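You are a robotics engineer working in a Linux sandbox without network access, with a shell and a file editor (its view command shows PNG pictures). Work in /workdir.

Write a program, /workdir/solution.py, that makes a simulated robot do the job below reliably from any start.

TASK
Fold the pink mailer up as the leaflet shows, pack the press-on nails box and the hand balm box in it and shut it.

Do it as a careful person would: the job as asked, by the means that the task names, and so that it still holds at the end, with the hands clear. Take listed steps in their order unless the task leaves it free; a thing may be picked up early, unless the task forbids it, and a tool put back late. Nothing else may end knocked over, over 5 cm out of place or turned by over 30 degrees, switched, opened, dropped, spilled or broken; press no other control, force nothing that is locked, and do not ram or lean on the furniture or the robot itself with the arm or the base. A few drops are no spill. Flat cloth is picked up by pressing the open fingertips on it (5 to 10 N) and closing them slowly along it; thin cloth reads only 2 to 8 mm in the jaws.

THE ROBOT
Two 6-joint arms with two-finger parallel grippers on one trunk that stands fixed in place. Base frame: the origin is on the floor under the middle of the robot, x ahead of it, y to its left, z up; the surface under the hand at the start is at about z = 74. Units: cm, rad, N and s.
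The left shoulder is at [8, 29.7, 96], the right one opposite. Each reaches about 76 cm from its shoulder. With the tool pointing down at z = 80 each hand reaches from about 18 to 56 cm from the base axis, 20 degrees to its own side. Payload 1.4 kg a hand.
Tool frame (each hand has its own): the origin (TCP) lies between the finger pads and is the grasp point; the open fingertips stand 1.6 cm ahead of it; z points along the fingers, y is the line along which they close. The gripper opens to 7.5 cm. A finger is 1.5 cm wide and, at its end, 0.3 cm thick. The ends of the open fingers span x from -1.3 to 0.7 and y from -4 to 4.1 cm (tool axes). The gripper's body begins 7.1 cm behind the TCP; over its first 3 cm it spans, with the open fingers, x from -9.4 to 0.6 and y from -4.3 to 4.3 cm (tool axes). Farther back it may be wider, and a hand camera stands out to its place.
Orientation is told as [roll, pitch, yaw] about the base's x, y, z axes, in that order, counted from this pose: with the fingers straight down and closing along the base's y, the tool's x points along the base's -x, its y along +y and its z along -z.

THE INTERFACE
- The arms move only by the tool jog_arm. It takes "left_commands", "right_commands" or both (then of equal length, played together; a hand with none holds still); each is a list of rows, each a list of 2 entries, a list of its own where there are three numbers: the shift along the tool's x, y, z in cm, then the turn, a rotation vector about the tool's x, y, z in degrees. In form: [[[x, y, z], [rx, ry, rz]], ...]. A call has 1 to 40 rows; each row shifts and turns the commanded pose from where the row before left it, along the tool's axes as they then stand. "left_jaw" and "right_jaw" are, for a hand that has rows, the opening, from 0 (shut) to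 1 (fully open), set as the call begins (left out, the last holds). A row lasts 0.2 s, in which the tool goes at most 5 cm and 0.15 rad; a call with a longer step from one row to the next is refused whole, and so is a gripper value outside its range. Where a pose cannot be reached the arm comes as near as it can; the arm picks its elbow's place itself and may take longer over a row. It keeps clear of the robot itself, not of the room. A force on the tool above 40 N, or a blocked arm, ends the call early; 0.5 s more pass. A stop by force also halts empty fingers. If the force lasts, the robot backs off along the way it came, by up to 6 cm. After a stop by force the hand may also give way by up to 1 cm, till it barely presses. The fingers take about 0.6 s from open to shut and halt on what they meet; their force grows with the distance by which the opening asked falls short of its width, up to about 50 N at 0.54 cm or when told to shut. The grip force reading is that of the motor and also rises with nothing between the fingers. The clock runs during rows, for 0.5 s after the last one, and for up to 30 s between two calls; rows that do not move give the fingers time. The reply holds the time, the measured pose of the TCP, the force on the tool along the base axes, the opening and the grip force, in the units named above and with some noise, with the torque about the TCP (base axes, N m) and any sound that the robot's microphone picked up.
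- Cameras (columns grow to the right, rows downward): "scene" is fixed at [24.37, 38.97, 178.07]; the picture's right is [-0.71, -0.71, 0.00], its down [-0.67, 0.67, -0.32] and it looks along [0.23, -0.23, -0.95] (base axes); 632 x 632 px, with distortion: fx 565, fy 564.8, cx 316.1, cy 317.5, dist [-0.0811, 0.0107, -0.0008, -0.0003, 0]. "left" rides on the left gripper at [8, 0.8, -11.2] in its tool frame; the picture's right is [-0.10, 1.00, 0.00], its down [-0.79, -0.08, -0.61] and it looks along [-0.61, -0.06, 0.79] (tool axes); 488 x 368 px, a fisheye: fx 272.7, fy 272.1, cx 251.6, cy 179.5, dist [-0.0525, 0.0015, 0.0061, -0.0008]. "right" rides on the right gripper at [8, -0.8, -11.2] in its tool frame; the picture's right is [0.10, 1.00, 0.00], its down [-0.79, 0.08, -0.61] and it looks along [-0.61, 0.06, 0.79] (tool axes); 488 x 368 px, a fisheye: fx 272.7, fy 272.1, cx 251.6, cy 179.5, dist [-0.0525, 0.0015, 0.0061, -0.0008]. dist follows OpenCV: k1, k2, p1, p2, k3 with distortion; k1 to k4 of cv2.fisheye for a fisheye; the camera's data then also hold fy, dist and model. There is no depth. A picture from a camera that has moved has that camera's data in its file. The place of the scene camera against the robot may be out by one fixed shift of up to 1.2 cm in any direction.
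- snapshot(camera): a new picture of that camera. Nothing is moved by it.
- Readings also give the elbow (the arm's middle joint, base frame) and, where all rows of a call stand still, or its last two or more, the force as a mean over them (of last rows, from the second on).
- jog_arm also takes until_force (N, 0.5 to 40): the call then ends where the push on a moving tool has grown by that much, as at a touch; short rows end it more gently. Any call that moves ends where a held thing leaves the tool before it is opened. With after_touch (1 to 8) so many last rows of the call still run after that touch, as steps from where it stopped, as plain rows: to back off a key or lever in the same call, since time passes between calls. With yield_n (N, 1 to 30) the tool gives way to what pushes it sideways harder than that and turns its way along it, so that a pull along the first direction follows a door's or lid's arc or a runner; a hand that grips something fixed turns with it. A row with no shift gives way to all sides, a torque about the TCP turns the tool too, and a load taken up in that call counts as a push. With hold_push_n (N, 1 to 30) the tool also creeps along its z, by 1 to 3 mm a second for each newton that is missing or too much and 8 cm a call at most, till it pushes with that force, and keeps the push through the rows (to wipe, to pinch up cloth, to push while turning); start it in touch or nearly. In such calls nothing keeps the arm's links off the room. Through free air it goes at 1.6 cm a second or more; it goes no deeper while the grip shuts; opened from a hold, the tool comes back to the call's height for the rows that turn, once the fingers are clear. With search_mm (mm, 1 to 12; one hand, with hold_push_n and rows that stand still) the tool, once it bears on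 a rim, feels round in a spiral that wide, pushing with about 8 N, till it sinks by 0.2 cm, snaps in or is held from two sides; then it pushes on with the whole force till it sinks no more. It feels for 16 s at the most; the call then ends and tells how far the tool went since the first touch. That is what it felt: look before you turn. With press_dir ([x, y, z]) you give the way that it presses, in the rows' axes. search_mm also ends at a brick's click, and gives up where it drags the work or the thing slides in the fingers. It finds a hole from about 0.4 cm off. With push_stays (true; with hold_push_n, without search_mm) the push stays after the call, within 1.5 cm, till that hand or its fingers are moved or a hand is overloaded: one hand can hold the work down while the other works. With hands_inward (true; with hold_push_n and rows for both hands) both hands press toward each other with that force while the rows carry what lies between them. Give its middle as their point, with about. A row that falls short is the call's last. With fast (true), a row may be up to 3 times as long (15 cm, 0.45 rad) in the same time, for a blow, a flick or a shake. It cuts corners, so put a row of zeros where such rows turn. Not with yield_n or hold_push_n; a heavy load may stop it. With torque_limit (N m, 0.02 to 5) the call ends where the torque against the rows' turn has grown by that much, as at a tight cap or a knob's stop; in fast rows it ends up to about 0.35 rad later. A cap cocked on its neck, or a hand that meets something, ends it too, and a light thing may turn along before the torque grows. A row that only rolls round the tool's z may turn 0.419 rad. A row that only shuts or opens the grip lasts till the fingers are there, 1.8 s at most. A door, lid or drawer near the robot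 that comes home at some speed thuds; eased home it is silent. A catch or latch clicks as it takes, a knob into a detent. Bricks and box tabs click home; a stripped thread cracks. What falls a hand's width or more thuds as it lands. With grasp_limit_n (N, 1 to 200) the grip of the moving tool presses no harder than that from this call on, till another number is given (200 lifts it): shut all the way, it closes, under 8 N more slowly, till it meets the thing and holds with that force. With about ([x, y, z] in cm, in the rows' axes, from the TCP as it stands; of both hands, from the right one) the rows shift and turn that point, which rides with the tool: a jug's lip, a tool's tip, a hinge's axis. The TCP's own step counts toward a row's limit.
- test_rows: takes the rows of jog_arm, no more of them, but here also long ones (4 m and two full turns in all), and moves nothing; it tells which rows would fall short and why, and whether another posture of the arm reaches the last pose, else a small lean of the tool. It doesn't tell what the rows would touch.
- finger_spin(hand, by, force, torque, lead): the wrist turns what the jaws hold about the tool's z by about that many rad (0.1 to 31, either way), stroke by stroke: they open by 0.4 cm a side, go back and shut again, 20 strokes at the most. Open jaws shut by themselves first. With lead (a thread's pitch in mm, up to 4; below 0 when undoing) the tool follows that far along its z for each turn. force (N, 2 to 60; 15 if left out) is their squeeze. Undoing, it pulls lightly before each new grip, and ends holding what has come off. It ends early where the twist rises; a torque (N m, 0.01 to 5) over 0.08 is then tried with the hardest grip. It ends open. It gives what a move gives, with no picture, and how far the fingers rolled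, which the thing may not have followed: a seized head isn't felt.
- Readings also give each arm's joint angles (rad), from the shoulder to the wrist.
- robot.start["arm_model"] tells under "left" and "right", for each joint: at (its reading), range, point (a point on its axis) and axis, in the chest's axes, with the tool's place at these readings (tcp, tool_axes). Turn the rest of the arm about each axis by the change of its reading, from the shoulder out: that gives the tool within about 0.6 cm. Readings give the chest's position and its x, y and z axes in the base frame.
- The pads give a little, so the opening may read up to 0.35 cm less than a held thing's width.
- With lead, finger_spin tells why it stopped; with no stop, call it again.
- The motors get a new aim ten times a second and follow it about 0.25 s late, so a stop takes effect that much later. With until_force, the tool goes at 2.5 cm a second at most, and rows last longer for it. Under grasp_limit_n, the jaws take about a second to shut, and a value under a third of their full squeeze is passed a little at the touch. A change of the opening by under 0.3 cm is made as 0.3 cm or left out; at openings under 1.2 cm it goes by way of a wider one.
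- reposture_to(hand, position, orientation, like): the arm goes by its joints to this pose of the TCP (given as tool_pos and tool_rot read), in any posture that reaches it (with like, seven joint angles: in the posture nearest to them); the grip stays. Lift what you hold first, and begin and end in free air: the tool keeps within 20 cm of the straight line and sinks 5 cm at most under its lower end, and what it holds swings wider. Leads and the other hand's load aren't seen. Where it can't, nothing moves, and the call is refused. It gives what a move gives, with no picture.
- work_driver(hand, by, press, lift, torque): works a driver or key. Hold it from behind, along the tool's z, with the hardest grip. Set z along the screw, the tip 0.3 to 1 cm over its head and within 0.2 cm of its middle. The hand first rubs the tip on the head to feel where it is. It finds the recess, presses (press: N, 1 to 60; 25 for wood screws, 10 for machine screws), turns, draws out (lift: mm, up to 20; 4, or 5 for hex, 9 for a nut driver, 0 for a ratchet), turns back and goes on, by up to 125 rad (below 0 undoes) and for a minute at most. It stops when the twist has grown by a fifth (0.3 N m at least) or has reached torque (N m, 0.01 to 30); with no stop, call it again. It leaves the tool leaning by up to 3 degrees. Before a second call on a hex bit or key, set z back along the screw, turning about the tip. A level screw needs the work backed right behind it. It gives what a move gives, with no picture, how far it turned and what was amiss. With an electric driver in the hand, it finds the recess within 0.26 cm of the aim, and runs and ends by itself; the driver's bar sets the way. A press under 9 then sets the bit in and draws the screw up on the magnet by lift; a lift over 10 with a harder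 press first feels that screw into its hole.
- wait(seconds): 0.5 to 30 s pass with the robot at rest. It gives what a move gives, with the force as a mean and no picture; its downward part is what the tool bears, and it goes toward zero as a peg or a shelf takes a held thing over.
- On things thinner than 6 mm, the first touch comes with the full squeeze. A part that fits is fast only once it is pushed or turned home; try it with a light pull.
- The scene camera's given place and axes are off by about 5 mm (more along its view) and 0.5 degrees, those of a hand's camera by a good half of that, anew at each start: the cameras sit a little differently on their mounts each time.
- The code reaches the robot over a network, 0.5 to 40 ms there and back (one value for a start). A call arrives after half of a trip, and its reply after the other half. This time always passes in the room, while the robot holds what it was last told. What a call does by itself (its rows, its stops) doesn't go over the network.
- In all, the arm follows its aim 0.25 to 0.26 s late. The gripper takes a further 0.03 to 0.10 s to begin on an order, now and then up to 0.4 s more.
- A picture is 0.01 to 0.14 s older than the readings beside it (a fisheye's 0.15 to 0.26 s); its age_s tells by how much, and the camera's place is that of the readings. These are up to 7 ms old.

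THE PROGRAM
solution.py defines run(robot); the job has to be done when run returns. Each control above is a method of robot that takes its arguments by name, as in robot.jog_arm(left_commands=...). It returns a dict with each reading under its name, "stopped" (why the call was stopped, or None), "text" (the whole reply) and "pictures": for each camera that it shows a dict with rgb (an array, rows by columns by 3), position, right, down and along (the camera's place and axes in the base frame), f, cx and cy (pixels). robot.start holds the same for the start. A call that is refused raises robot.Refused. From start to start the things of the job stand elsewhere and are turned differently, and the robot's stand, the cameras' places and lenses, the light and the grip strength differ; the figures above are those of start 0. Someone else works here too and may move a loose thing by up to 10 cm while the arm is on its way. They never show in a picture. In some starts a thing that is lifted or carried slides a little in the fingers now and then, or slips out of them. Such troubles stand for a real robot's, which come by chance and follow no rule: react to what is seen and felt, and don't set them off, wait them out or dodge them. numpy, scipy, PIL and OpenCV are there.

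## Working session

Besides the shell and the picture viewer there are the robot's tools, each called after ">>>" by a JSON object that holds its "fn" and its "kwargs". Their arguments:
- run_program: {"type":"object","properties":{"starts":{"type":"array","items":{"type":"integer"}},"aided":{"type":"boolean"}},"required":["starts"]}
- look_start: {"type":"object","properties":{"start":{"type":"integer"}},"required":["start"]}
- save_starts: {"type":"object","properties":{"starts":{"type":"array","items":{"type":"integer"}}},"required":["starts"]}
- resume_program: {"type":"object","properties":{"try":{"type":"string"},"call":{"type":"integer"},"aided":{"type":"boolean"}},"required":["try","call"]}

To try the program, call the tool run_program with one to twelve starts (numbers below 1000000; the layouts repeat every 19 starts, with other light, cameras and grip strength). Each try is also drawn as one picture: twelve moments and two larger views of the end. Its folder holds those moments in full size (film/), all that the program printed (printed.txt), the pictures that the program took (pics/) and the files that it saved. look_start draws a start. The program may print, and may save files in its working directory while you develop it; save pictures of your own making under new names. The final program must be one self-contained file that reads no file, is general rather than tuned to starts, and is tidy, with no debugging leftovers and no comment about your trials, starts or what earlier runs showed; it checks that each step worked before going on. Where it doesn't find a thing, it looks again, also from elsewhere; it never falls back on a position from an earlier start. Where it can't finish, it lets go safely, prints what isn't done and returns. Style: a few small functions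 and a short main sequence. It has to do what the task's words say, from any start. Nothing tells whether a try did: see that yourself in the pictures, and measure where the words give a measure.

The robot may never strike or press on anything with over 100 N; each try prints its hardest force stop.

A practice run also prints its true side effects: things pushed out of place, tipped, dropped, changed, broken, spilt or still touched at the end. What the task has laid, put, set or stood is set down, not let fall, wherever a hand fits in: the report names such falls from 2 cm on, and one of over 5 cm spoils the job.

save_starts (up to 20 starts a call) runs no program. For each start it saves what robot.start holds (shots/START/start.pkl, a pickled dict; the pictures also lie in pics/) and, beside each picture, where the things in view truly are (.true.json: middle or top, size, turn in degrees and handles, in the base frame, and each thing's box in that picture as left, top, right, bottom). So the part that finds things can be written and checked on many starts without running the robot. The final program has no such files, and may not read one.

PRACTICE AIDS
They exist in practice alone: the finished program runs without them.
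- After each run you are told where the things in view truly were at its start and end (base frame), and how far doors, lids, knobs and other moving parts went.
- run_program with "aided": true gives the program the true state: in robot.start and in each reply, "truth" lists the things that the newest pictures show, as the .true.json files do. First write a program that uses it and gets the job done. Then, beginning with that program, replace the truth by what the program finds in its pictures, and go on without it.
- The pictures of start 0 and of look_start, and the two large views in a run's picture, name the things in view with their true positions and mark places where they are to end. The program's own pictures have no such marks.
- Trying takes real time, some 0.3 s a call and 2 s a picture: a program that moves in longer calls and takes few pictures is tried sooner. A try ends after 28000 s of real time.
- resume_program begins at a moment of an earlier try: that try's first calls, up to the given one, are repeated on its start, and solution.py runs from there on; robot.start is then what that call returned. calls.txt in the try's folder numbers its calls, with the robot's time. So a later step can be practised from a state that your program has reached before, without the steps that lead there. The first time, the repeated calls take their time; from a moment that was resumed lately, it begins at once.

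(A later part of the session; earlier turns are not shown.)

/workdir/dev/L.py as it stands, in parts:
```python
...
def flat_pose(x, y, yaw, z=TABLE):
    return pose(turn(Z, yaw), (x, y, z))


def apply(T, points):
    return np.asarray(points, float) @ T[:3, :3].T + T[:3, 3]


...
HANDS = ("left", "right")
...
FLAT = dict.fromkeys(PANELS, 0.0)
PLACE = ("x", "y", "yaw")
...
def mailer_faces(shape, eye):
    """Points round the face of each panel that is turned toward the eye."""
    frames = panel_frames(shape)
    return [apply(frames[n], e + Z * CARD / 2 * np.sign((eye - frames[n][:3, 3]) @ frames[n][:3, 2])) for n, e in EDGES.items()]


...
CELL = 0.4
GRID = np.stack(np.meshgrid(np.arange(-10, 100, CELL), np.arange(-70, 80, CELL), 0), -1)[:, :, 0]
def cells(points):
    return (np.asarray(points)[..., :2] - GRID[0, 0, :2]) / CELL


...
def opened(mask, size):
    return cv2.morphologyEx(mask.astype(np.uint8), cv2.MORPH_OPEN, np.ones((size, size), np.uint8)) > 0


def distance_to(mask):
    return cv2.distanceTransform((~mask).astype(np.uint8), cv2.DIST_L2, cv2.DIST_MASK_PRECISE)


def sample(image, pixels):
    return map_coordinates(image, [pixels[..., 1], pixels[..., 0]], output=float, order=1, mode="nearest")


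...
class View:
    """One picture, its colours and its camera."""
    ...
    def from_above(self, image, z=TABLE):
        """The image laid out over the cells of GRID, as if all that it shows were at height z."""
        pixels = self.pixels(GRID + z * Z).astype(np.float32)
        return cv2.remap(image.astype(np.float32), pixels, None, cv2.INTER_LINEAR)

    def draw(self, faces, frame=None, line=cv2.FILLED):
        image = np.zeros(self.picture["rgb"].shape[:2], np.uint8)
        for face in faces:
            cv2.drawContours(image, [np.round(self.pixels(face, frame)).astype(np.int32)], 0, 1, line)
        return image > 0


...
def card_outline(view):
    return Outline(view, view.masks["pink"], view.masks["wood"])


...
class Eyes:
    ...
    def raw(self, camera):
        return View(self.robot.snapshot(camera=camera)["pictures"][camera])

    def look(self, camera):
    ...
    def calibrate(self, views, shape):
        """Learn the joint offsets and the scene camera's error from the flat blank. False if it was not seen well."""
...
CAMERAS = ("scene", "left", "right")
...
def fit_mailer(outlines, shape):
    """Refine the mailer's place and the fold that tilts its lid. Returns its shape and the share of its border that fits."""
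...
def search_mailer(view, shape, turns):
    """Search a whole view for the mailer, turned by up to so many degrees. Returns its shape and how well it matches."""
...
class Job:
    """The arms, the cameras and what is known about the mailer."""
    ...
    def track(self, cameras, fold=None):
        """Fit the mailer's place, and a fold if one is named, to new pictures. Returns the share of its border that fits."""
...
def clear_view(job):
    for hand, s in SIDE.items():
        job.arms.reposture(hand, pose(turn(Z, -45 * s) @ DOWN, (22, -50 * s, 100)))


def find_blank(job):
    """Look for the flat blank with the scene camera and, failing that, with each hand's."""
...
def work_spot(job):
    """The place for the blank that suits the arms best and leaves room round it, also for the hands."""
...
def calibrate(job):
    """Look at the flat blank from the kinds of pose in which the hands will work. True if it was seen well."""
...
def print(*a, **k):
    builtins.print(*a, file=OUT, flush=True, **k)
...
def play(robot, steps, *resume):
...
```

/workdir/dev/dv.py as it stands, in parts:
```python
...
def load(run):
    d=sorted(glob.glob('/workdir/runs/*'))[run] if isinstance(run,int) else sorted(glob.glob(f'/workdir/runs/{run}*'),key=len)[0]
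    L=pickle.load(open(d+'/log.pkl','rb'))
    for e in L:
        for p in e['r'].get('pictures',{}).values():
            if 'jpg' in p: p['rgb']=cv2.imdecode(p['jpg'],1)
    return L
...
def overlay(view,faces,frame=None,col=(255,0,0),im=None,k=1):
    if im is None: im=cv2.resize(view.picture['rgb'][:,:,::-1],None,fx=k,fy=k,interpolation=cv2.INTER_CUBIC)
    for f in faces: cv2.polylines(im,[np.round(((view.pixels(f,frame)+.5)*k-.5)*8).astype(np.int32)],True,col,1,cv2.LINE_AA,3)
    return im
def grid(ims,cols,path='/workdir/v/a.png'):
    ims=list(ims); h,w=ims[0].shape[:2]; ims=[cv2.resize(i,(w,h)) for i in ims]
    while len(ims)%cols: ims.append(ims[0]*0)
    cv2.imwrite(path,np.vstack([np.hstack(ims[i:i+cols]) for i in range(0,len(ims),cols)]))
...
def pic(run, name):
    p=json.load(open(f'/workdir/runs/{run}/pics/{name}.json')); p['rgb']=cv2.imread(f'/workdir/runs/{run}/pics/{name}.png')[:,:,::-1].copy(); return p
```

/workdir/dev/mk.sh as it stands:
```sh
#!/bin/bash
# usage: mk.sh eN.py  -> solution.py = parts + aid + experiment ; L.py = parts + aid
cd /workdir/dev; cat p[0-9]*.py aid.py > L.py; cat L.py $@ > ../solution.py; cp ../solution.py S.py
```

View /workdir/v/a.png

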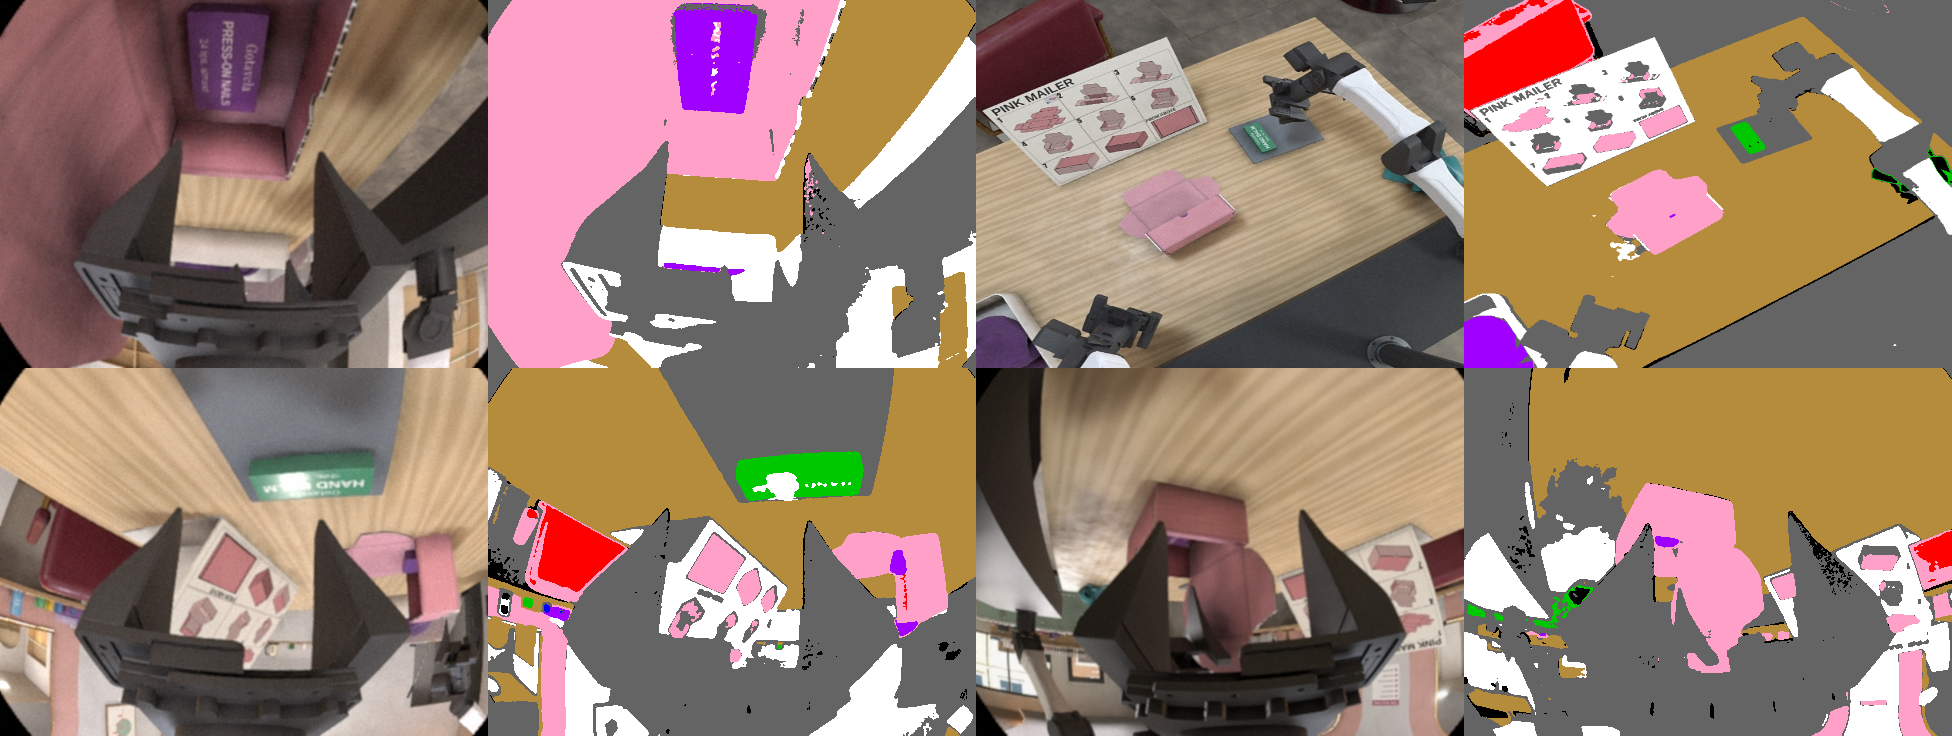

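```bash
cd /workdir/dev; ls ../runs/076_start111/pics | grep json | head -24 | tr '\n' ' '; echo; ls ../runs/076_start111/pics | grep json | tail -32 | tr '\n' ' '; cat ../runs/076_start111/pics/400_right.json; tail -30 ../runs/076_start111/calls.txt; ls ../runs/076_start111; ls ../shots | tr '\n' ' '
```

```text
000_left.json 000_right.json 000_scene.json 003_scene.json 004_scene.json 008_scene.json 012_scene.json 016_scene.json 018_left.json 019_right.json 022_left.json 023_right.json 025_left.json 026_right.json 027_scene.json 031_right.json 043_left.json 054_left.json 065_left.json 076_left.json 086_scene.json 087_left.json 088_right.json 113_scene.json 
293_left.json 315_scene.json 316_right.json 321_scene.json 322_right.json 337_scene.json 338_right.json 360_scene.json 361_left.json 366_scene.json 367_left.json 373_scene.json 374_left.json 375_right.json 378_scene.json 379_left.json 382_scene.json 386_right.json 390_scene.json 391_left.json 398_scene.json 399_left.json 400_right.json 401_right.json 404_scene.json 405_right.json 408_scene.json 409_right.json 412_scene.json 413_right.json 416_scene.json 417_right.json {"position": [33.34, 2.18, 92.22], "right": [-0.9994, -0.0323, 0.0042], "down": [-0.0106, 0.444, 0.896], "along": [-0.0308, 0.8955, -0.444], "f": 272.7, "cx": 251.6, "cy": 179.5, "fy": 272.1, "dist": [-0.0525, 0.0015, 0.0061, -0.0008], "model": "fisheye", "age_s": 0.228}361 451.7 s jog_arm
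362 453.4 s jog_arm
363 454.7 s jog_arm
364 454.8 s snapshot
365 454.9 s snapshot
366 454.9 s snapshot
367 455.5 s snapshot
368 458.8 s jog_arm
369 459.7 s jog_arm
370 459.7 s snapshot
371 459.8 s snapshot
372 463.4 s jog_arm
373 464.4 s jog_arm
374 464.4 s snapshot
375 464.5 s snapshot
376 466.5 s jog_arm
377 467.4 s jog_arm
378 467.4 s snapshot
379 467.5 s snapshot
380 469.2 s jog_arm
381 470.2 s jog_arm
382 470.2 s snapshot
383 470.3 s snapshot
384 471.1 s jog_arm
385 472.0 s jog_arm
386 473.6 s jog_arm
387 474.3 s jog_arm
388 475.2 s jog_arm
389 476.8 s jog_arm
390 477.6 s reposture_to
calls.txt
film
film.png
pics
printed.txt
solution.py
0 1 10 105 11 119 12 124 13 138 14 143 15 16 162 17 18 181 2 200 201 202 203 204 205 206 207 208 209 210 211 212 213 214 215 216 217 218 219 238 24 257 29 3 32 4 43 48 5 50001 50002 50003 50004 50005 50006 50007 50008 50009 50010 50011 50012 50013 50014 50015 50016 50017 50018 50019 50020 51 6 62 67 7 70 8 81 86 9 
```

>>> {"fn": "save_starts", "kwargs": {"starts": [111,105]}}

```text
shots/111: start.pkl, pics/000_scene.true.json, pics/000_right.true.json, pics/000_left.true.json
shots/105: start.pkl, pics/000_scene.true.json, pics/000_right.true.json, pics/000_left.true.json
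```

```bash
cd /workdir/dev; cat >> dv.py <<'E'
class Film:
    """A robot that shows an unaided run's pictures: set .queue to a list of names."""
    def __init__(self, run, start):
        self.run, self.start, self.queue = run, pickle.load(open(f'/workdir/shots/{start}/start.pkl','rb')), []
        self.names=[f.split('/')[-1][:-5] for f in sorted(glob.glob(f'/workdir/runs/{run}/pics/*.json'))]
    def snapshot(self, camera):
        n=self.queue.pop(0); assert n.endswith(camera),(n,camera)
        return {'pictures':{camera:pic(self.run,n)}}
def film_job(run,start):
    f=Film(run,start); job=Job(f)
    k=next(i for i,n in enumerate(f.names) if i>2 and n.endswith('left') and f.names[i+5].endswith('right'))
    f.queue=[f.names[k-1]]; find_blank(job)
    f.queue=f.names[k:k+7]; views={h:[] for h in HANDS}
    for _ in range(3):
        for h in HANDS: views[h].append(job.eyes.raw(h))
    print('cal',job.eyes.calibrate(views,job.shape),[round(job.shape[k],1) for k in PLACE])
    return job,f
TRAY=dict(FLAT,x=34,y=15,yaw=-88,front=90,back=90,**{f"{h} {p}":90 for h in HANDS for p in ("outer","rim","inner","front ear","back ear")})
E
cat > q1.py <<'E'
from dv import *
job,f=film_job('076_start111',111)
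job.shape=dict(TRAY)
ims=[]
for names in (['373_scene','374_left','375_right'],['378_scene','379_left'],['390_scene','391_left'],['398_scene','399_left','400_right']):
    cams=[n[4:] for n in names]
    f.queue=list(names); O=[card_outline(job.eyes.look(c)) for c in cams]
    s1,sh1=fit_mailer(O,job.shape); s2,sc=search_mailer(O[0].view,job.shape,40); s3,sh3=fit_mailer(O,s2)
    P=lambda s:[round(s[k],1) for k in (*PLACE,'lid')]
    print(names[0],P(s1),round(sh1,2),'| search',P(s2),round(sc,2),P(s3),round(sh3,2))
    f.queue=list(names); job.track(cams); print('   ->',P(job.shape))
for o in O:
    im=overlay(o.view,mailer_faces(s1,o.view.frame[:3,3]),col=(0,255,0)); ims.append(overlay(o.view,mailer_faces(s3,o.view.frame[:3,3]),im=im))
grid(ims,3)
E
python3 q1.py
```

```text
cal True [np.float64(35.6), np.float64(10.5), np.float64(-89.4)]
373_scene [np.float64(34.5), np.float64(14.4), np.float64(-88.4), np.float64(0.0)] 0.81 | search [np.float64(34.5), np.float64(14.7), np.int64(-88), 0.0] 0.95 [np.float64(34.5), np.float64(14.4), np.float64(-88.4), np.float64(0.0)] 0.81
   -> [np.float64(34.5), np.float64(14.4), np.float64(-88.4), np.float64(0.0)]
378_scene [np.float64(34.4), np.float64(14.7), np.float64(-87.9), np.float64(-0.1)] 0.75 | search [np.float64(34.5), np.float64(14.4), np.float64(-88.4), np.float64(0.0)] 0.94 [np.float64(34.4), np.float64(14.7), np.float64(-88.0), np.float64(-0.1)] 0.75
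   -> [np.float64(34.4), np.float64(14.7), np.float64(-87.9), np.float64(-0.1)]
390_scene [np.float64(34.4), np.float64(14.6), np.float64(-88.2), np.float64(-0.1)] 0.77 | search [np.float64(34.5), np.float64(14.3), np.float64(-87.9), np.float64(-0.1)] 0.95 [np.float64(34.4), np.float64(14.6), np.float64(-88.2), np.float64(-0.1)] 0.77
   -> [np.float64(34.4), np.float64(14.6), np.float64(-88.2), np.float64(-0.1)]
398_scene [np.float64(33.8), np.float64(14.8), np.float64(-87.6), np.float64(-4.3)] 0.6 | search [np.float64(79.1), np.float64(4.2), np.float64(-84.2), np.float64(-0.1)] 0.34 [np.float64(77.9), np.float64(3.3), np.float64(-81.8), np.float64(1.4)] 0.63
   -> [np.float64(77.9), np.float64(3.3), np.float64(-81.8), np.float64(1.4)]
```

View /workdir/v/a.png

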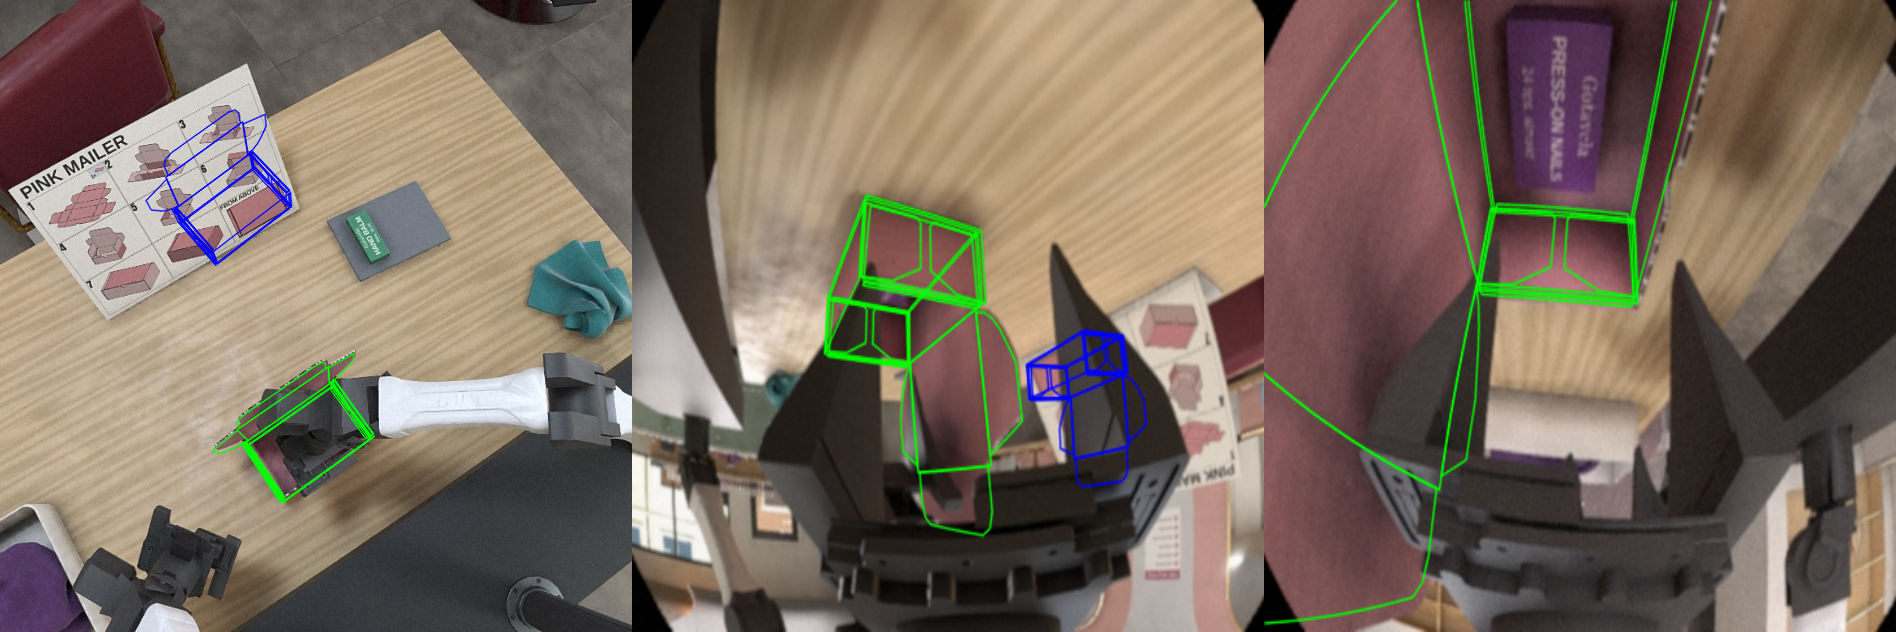

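```bash
cd /workdir/dev; ls ../runs/076_start105/pics | grep json | head -24 | tr '\n' ' '; cat > q1.py <<'E'
from dv import *
f=Film('076_start105',105); job=Job(f)
f.queue=['003_scene']; find_blank(job); print([job.shape[k] for k in PLACE])
view=View(pic(f.run,'004_scene'))
blank = distance_to(view.draw(mailer_faces(job.shape, 200 * Z))) < 6
taken = opened(view.from_above(~view.masks["wood"] & ~blank) > 0.5, 4) & (GRID[..., 0] > 25)
top=np.stack([view.from_above(view.picture['rgb'][...,k]) for k in (2,1,0)],-1).astype(np.uint8)
t=top.copy(); t[taken]=(0,0,255)
grid([view.picture['rgb'][:,:,::-1].copy(),top,t,pic(f.run,'000_left')['rgb'][:,:,::-1],pic(f.run,'000_right')['rgb'][:,:,::-1]],3)
for t in json.load(open('/workdir/shots/105/pics/000_scene.true.json')):
    if 'now' not in t: print(t)
E
python3 q1.py | cut -c1-220
```

```text
000_left.json 000_right.json 000_scene.json 003_scene.json 004_scene.json 008_scene.json 012_scene.json 016_scene.json 020_scene.json 024_scene.json 028_scene.json 030_left.json 031_right.json 034_left.json 035_right.json 037_left.json 038_right.json 039_scene.json 043_right.json 055_left.json 066_left.json 076_scene.json 077_left.json 078_right.json [np.float64(23.297815736031264), np.float64(21.13716260279893), np.float64(-73.5873742731117)]
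time_s
things
```

View /workdir/v/a.png

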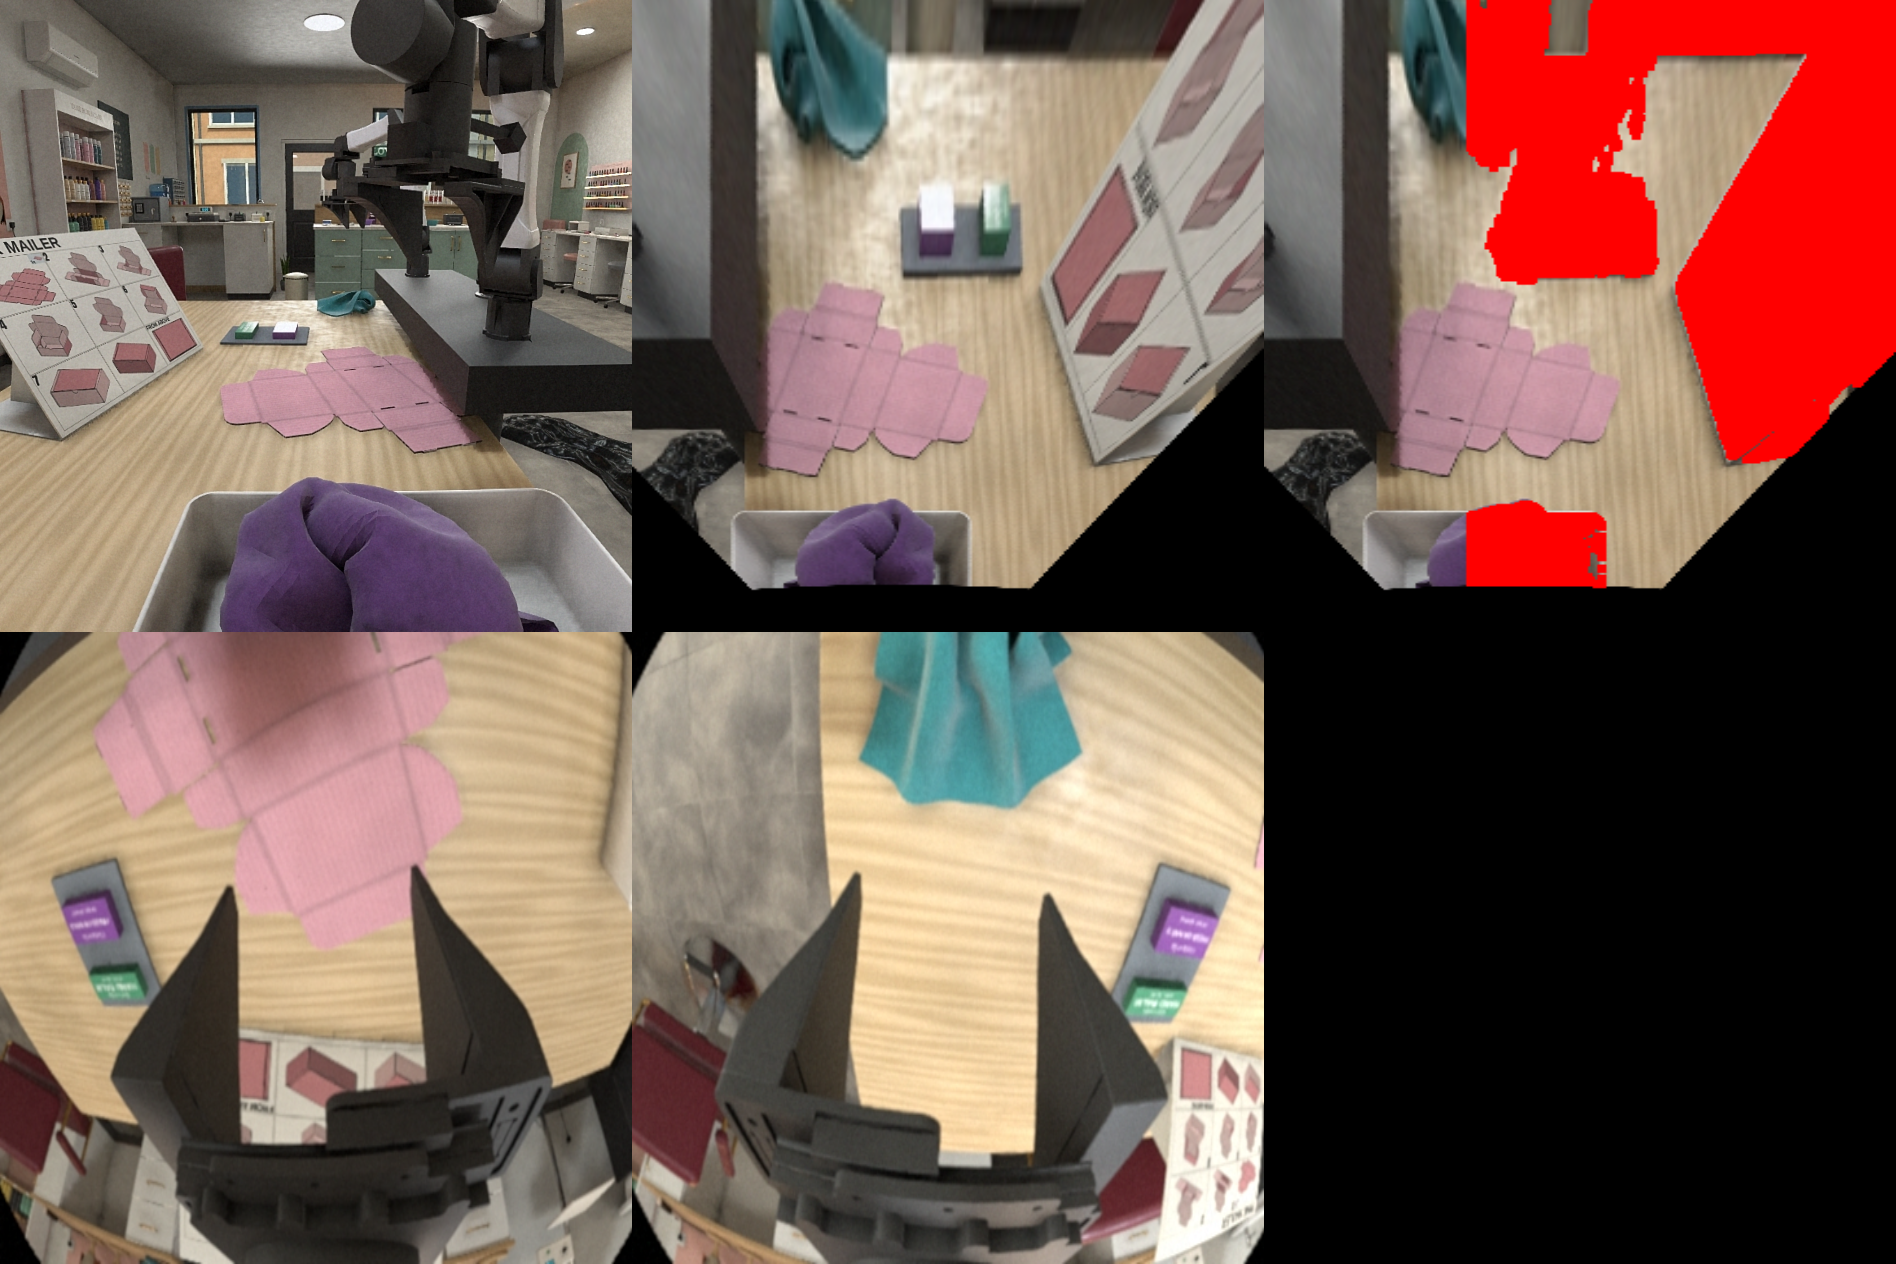

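```bash
cd /workdir/dev; cat > q2.py <<'E'
from dv import *
for n in (105,10,48,67):
  print(n)
  seen={}
  for c in CAMERAS:
    for t in json.load(open(f'/workdir/shots/{n}/pics/000_{c}.true.json'))['things']:
        if 'now' not in t: seen[t['name']]=t
  for t in seen.values(): print('  ',t['name'],t.get('centre',t.get('top')),t.get('size'),t.get('yaw'))
  if n==10: break
E
python3 q2.py; cat cams.py; python3 cams.py 0 100000 | awk '{print}' | sort -k1,1n | cut -c1-110 | awk 'NR<=100' | grep -v -e "-0.9[0-9]\]" -e "-1.0\]" | head -40
```

```text
105
   pink mailer [23.1, 21.4, 74.1] [18.6, 11.3, 0.3] -75.0
   press-on nails box [42.0, -9.3, 75.6] [9.5, 5.2, 1.7] -92.0
   pink mailer inside [23.5, 21.5, 74.3] [14.2, 8.6] -75.0
   hand balm box [51.3, -9.6, 75.6] [10.0, 4.0, 1.7] -92.0
   guest towel [23.6, -39.0, 76.1] None None
10
   pink mailer [23.1, 21.4, 74.1] [18.6, 11.3, 0.3] -75.0
   press-on nails box [42.0, -9.3, 75.6] [9.5, 5.2, 1.7] -92.0
   pink mailer inside [23.5, 21.5, 74.3] [14.2, 8.6] -75.0
   hand balm box [51.3, -9.6, 75.6] [10.0, 4.0, 1.7] -92.0
   guest towel [23.6, -39.0, 76.1] None None
import json,glob,sys,re
seen={}
for f in glob.glob('/workdir/runs/*/pics/000_scene.json'): seen[int(re.search(r'start(\d+)',f)[1])]=json.load(open(f))
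import pickle
for f in glob.glob('/workdir/shots/*/start.pkl'): seen[int(f.split('/')[-2])]=pickle.load(open(f,'rb'))['pictures']['scene']
lo=int(sys.argv[1]); hi=int(sys.argv[2])
print('; '.join(f"{n}: "+" ".join(f"{x:.0f}" for x in p['position'])+f" {p['along'][2]:.2f} f{p['f']:.0f}" for n,p in sorted(seen.items()) if lo<=n<=hi))
0: 24 39 178 -0.95 f565; 1: 18 -34 178 -0.88 f536; 2: 21 20 215 -0.98 f644; 3: 15 -15 183 -0.97 f537; 4: 17 37
```

```bash
cd /workdir/dev; python3 cams.py 0 100000 | tr ';' '\n' | awk '$5>-0.85' | tr '\n' ';'; echo; cat > q3.py <<'E'
from dv import *
import re
done=set()
for d in sorted(glob.glob('/workdir/runs/*/pics/004_scene.png'))[::-1]:
    run=d.split('/')[-3]; n=int(run.split('start')[1])
    if n in done or not glob.glob(f'/workdir/runs/{run}/pics/003_scene.png'): continue
    try:
        f=Film(run,n%19); job=Job(f); f.queue=['003_scene','004_scene']; find_blank(job)
    except Exception as e: continue
    done.add(n); spot=work_spot(job)
    view=View(pic(f.run,'004_scene'))
    blank = distance_to(view.draw(mailer_faces(job.shape, 200 * Z))) < 6
    taken = opened(view.from_above(~view.masks["wood"] & ~blank) > 0.5, 4) & (GRID[..., 0] > 25)
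    room=(distance_to(taken)-distance_to(~taken))*CELL
    hands = [(-31, 0, 0), (-31, 8, 0), (25, -2, 0), (25, 2, 0), (17.5, 9, 0), (17.5, 12, 0)]
    pts=np.vstack(mailer_faces(dict(FLAT, x=0, y=0, yaw=0), 200 * Z))
    print(n%19,run,spot,'blank %.1f'%sample(room,cells(apply(flat_pose(*spot),pts))).min(),sample(room,cells(apply(flat_pose(*spot),hands))).round(1))
E
python3 q3.py | sort -n
```

```text
 10: 38 72 152 -0.76 f473; 16: 25 49 164 -0.84 f588; 17: 31 64 149 -0.71 f511; 48: 41 83 137 -0.63 f458; 67: 36 79 143 -0.67 f459; 70: 6 59 153 -0.77 f550; 105: 35 94 105 -0.24 f439; 124: 17 79 141 -0.69 f456; 181: 40 80 141 -0.66 f462; 201: 7 62 138 -0.66 f548; 210: 29 70 145 -0.67 f590; 216: 33 52 153 -0.77 f540; 238: 36 76 147 -0.72 f465; 257: 22 132 197 -0.68 f766; 50015: 33 66 134 -0.59 f497; 50019: 22 52 154 -0.80 f621;
0 072_start0 (37, 17, -84) blank 3.6 [ 3.6  9.2 11.1  7.2  2.2  1.7]
1 076_start96 (37, 11, -87) blank 11.3 [16.1 15.6 16.  12.5 13.1 11.3]
2 072_start2 (37, 18, -93) blank 1.7 [ 7.1 12.8  8.2  4.3  1.7  1.9]
3 076_start98 (36, 20, -93) blank 1.8 [13.8 14.4  5.6  2.1  6.5  7.9]
4 072_start4 (37, 11, -87) blank 11.4 [10.9  9.6 17.9 14.3 12.4 10.4]
5 072_start5 (37, 11, -87) blank 1.8 [18.8 18.4 11.7  7.7  5.4  5.4]
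5 076_start100 (37, 11, -87) blank 3.3 [19.4 18.8 13.3  9.3  6.9  6.2]
6 072_start6 (37, 11, -87) blank 3.3 [22.9 22.8  6.1  3.3  4.2  2.2]
7 071_start7 (37, 11, -87) blank 7.1 [43.1 36.4  7.2  4.6 12.  12.6]
8 076_start103 (37, 11, -87) blank 2.8 [13.6 13.2 10.   7.5 14.4 14.9]
9 072_start9 (37, 16, -90) blank 3.9 [16.1 16.6  3.5  1.9  5.8  4.7]
10 076_start105 (37, 11, -87) blank -6.6 [ 6.8  9.1 -7.1 -9.9 -1.4 -1.1]
11 072_start11 (37, 13, -87) blank 1.7 [11.1 10.4  3.8  2.2  7.2  7.5]
12 076_start107 (37, 13, -87) blank 3.6 [10.1 13.6  7.8  4.4  2.8  2.6]
13 071_start13 (37, 21, -93) blank 2.0 [8.  9.5 5.9 2.1 7.2 8.3]
14 076_start109 (37, 11, -87) blank 4.7 [11.7 16.7 10.6  8.1  3.5  3. ]
15 076_start110 (36, 17, -90) blank 1.7 [13.4 13.2  4.8  4.8 12.8 12.1]
16 076_start111 (37, 11, -87) blank 7.7 [16.7 16.4 18.4 14.5  9.   6.4]
17 076_start112 (37, 11, -87) blank 10.8 [11.2 10.8 20.6 16.7 15.6 14.1]
18 072_start18 (37, 15, -90) blank 1.9 [17.3 17.2  4.4  1.6  2.1  2. ]
```

```bash
cd /workdir/dev; cat > q4.py <<'E'
from dv import *
out=[]
for d in glob.glob('/workdir/shots/*/start.pkl'):
    n=int(d.split('/')[-2]); view=View(pickle.load(open(d,'rb'))['pictures']['scene'])
    m=view.masks
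    other=opened(view.from_above(~m['wood']&~m['pink'])>0.5,4)
    solid=opened(view.from_above(~m['wood']&~m['pink']&~m['white'])>0.5,3)
    zone=(GRID[...,0]>25)&(GRID[...,0]<58)&(GRID[...,1]>-15)&(GRID[...,1]<48)
    g=other&zone&(distance_to(solid)*CELL>3)
    top=np.stack([view.from_above(view.picture['rgb'][...,k]) for k in (2,1,0)],-1).astype(np.uint8)
    top[other]=top[other]//2+np.array((0,0,127),np.uint8); top[g]=(255,0,0)
    top=top[100:350,60:240].copy(); cv2.putText(top,str(n),(3,14),0,0.5,(0,255,255),1)
    out.append((g.sum(),n,top))
out.sort(key=lambda o:-o[0]); print([(int(o[0]),o[1]) for o in out[:30]],len(out))
grid([o[2] for o in out[:20]],10)
E
python3 q4.py
```

```text
[(1579, 18), (1528, 217), (1420, 5), (1231, 0), (1085, 50013), (1042, 15), (842, 7), (784, 24), (672, 4), (653, 111), (616, 9), (610, 2), (595, 50008), (588, 209), (583, 204), (504, 50016), (503, 3), (481, 208), (479, 211), (462, 105), (396, 50006), (354, 50009), (344, 119), (295, 50014), (264, 14), (257, 50010), (250, 50004), (247, 11), (167, 162), (146, 202)] 80
```

View /workdir/v/a.png

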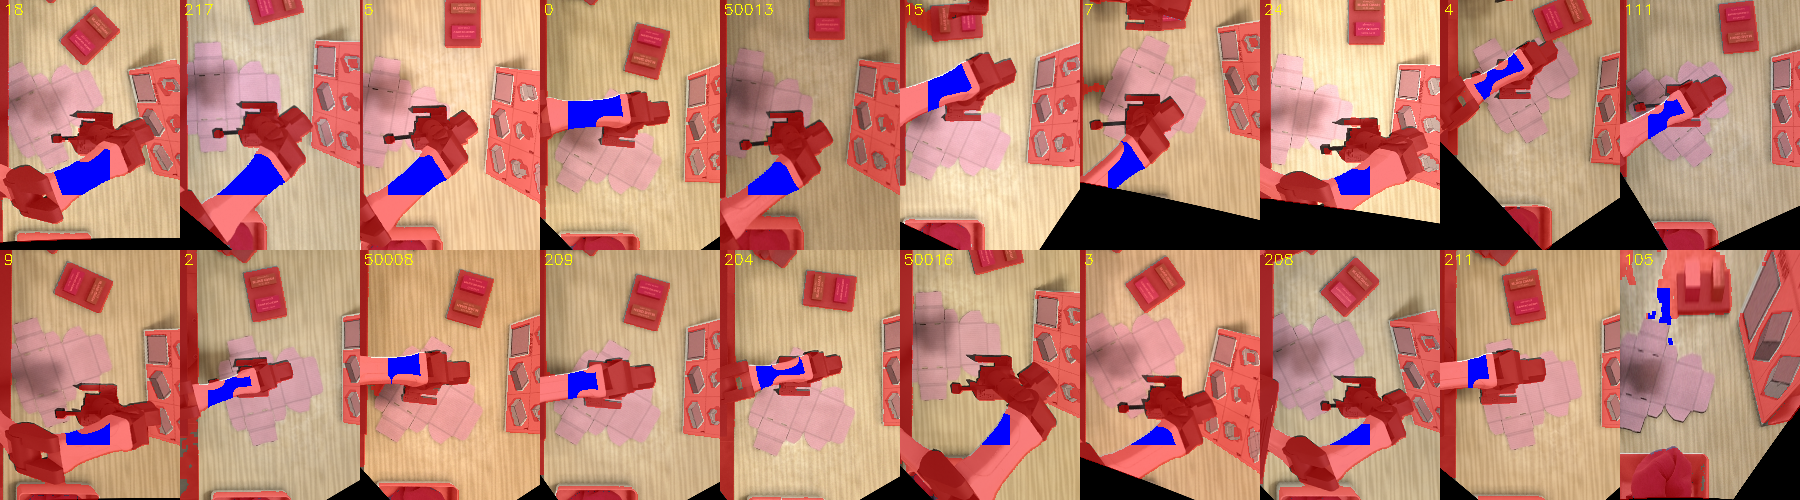

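```bash
cd /workdir/dev; cat > e11.py <<'E'


def steps(job):
    clear_view(job)
    find_blank(job)
    print(job.shape["x"], job.shape["y"], job.shape["yaw"], work_spot(job))
    job.eyes.raw("left"); job.eyes.raw("right")


def run(robot):
    play(robot, steps)
E
./mk.sh e11.py
```

```text
(no output)
```

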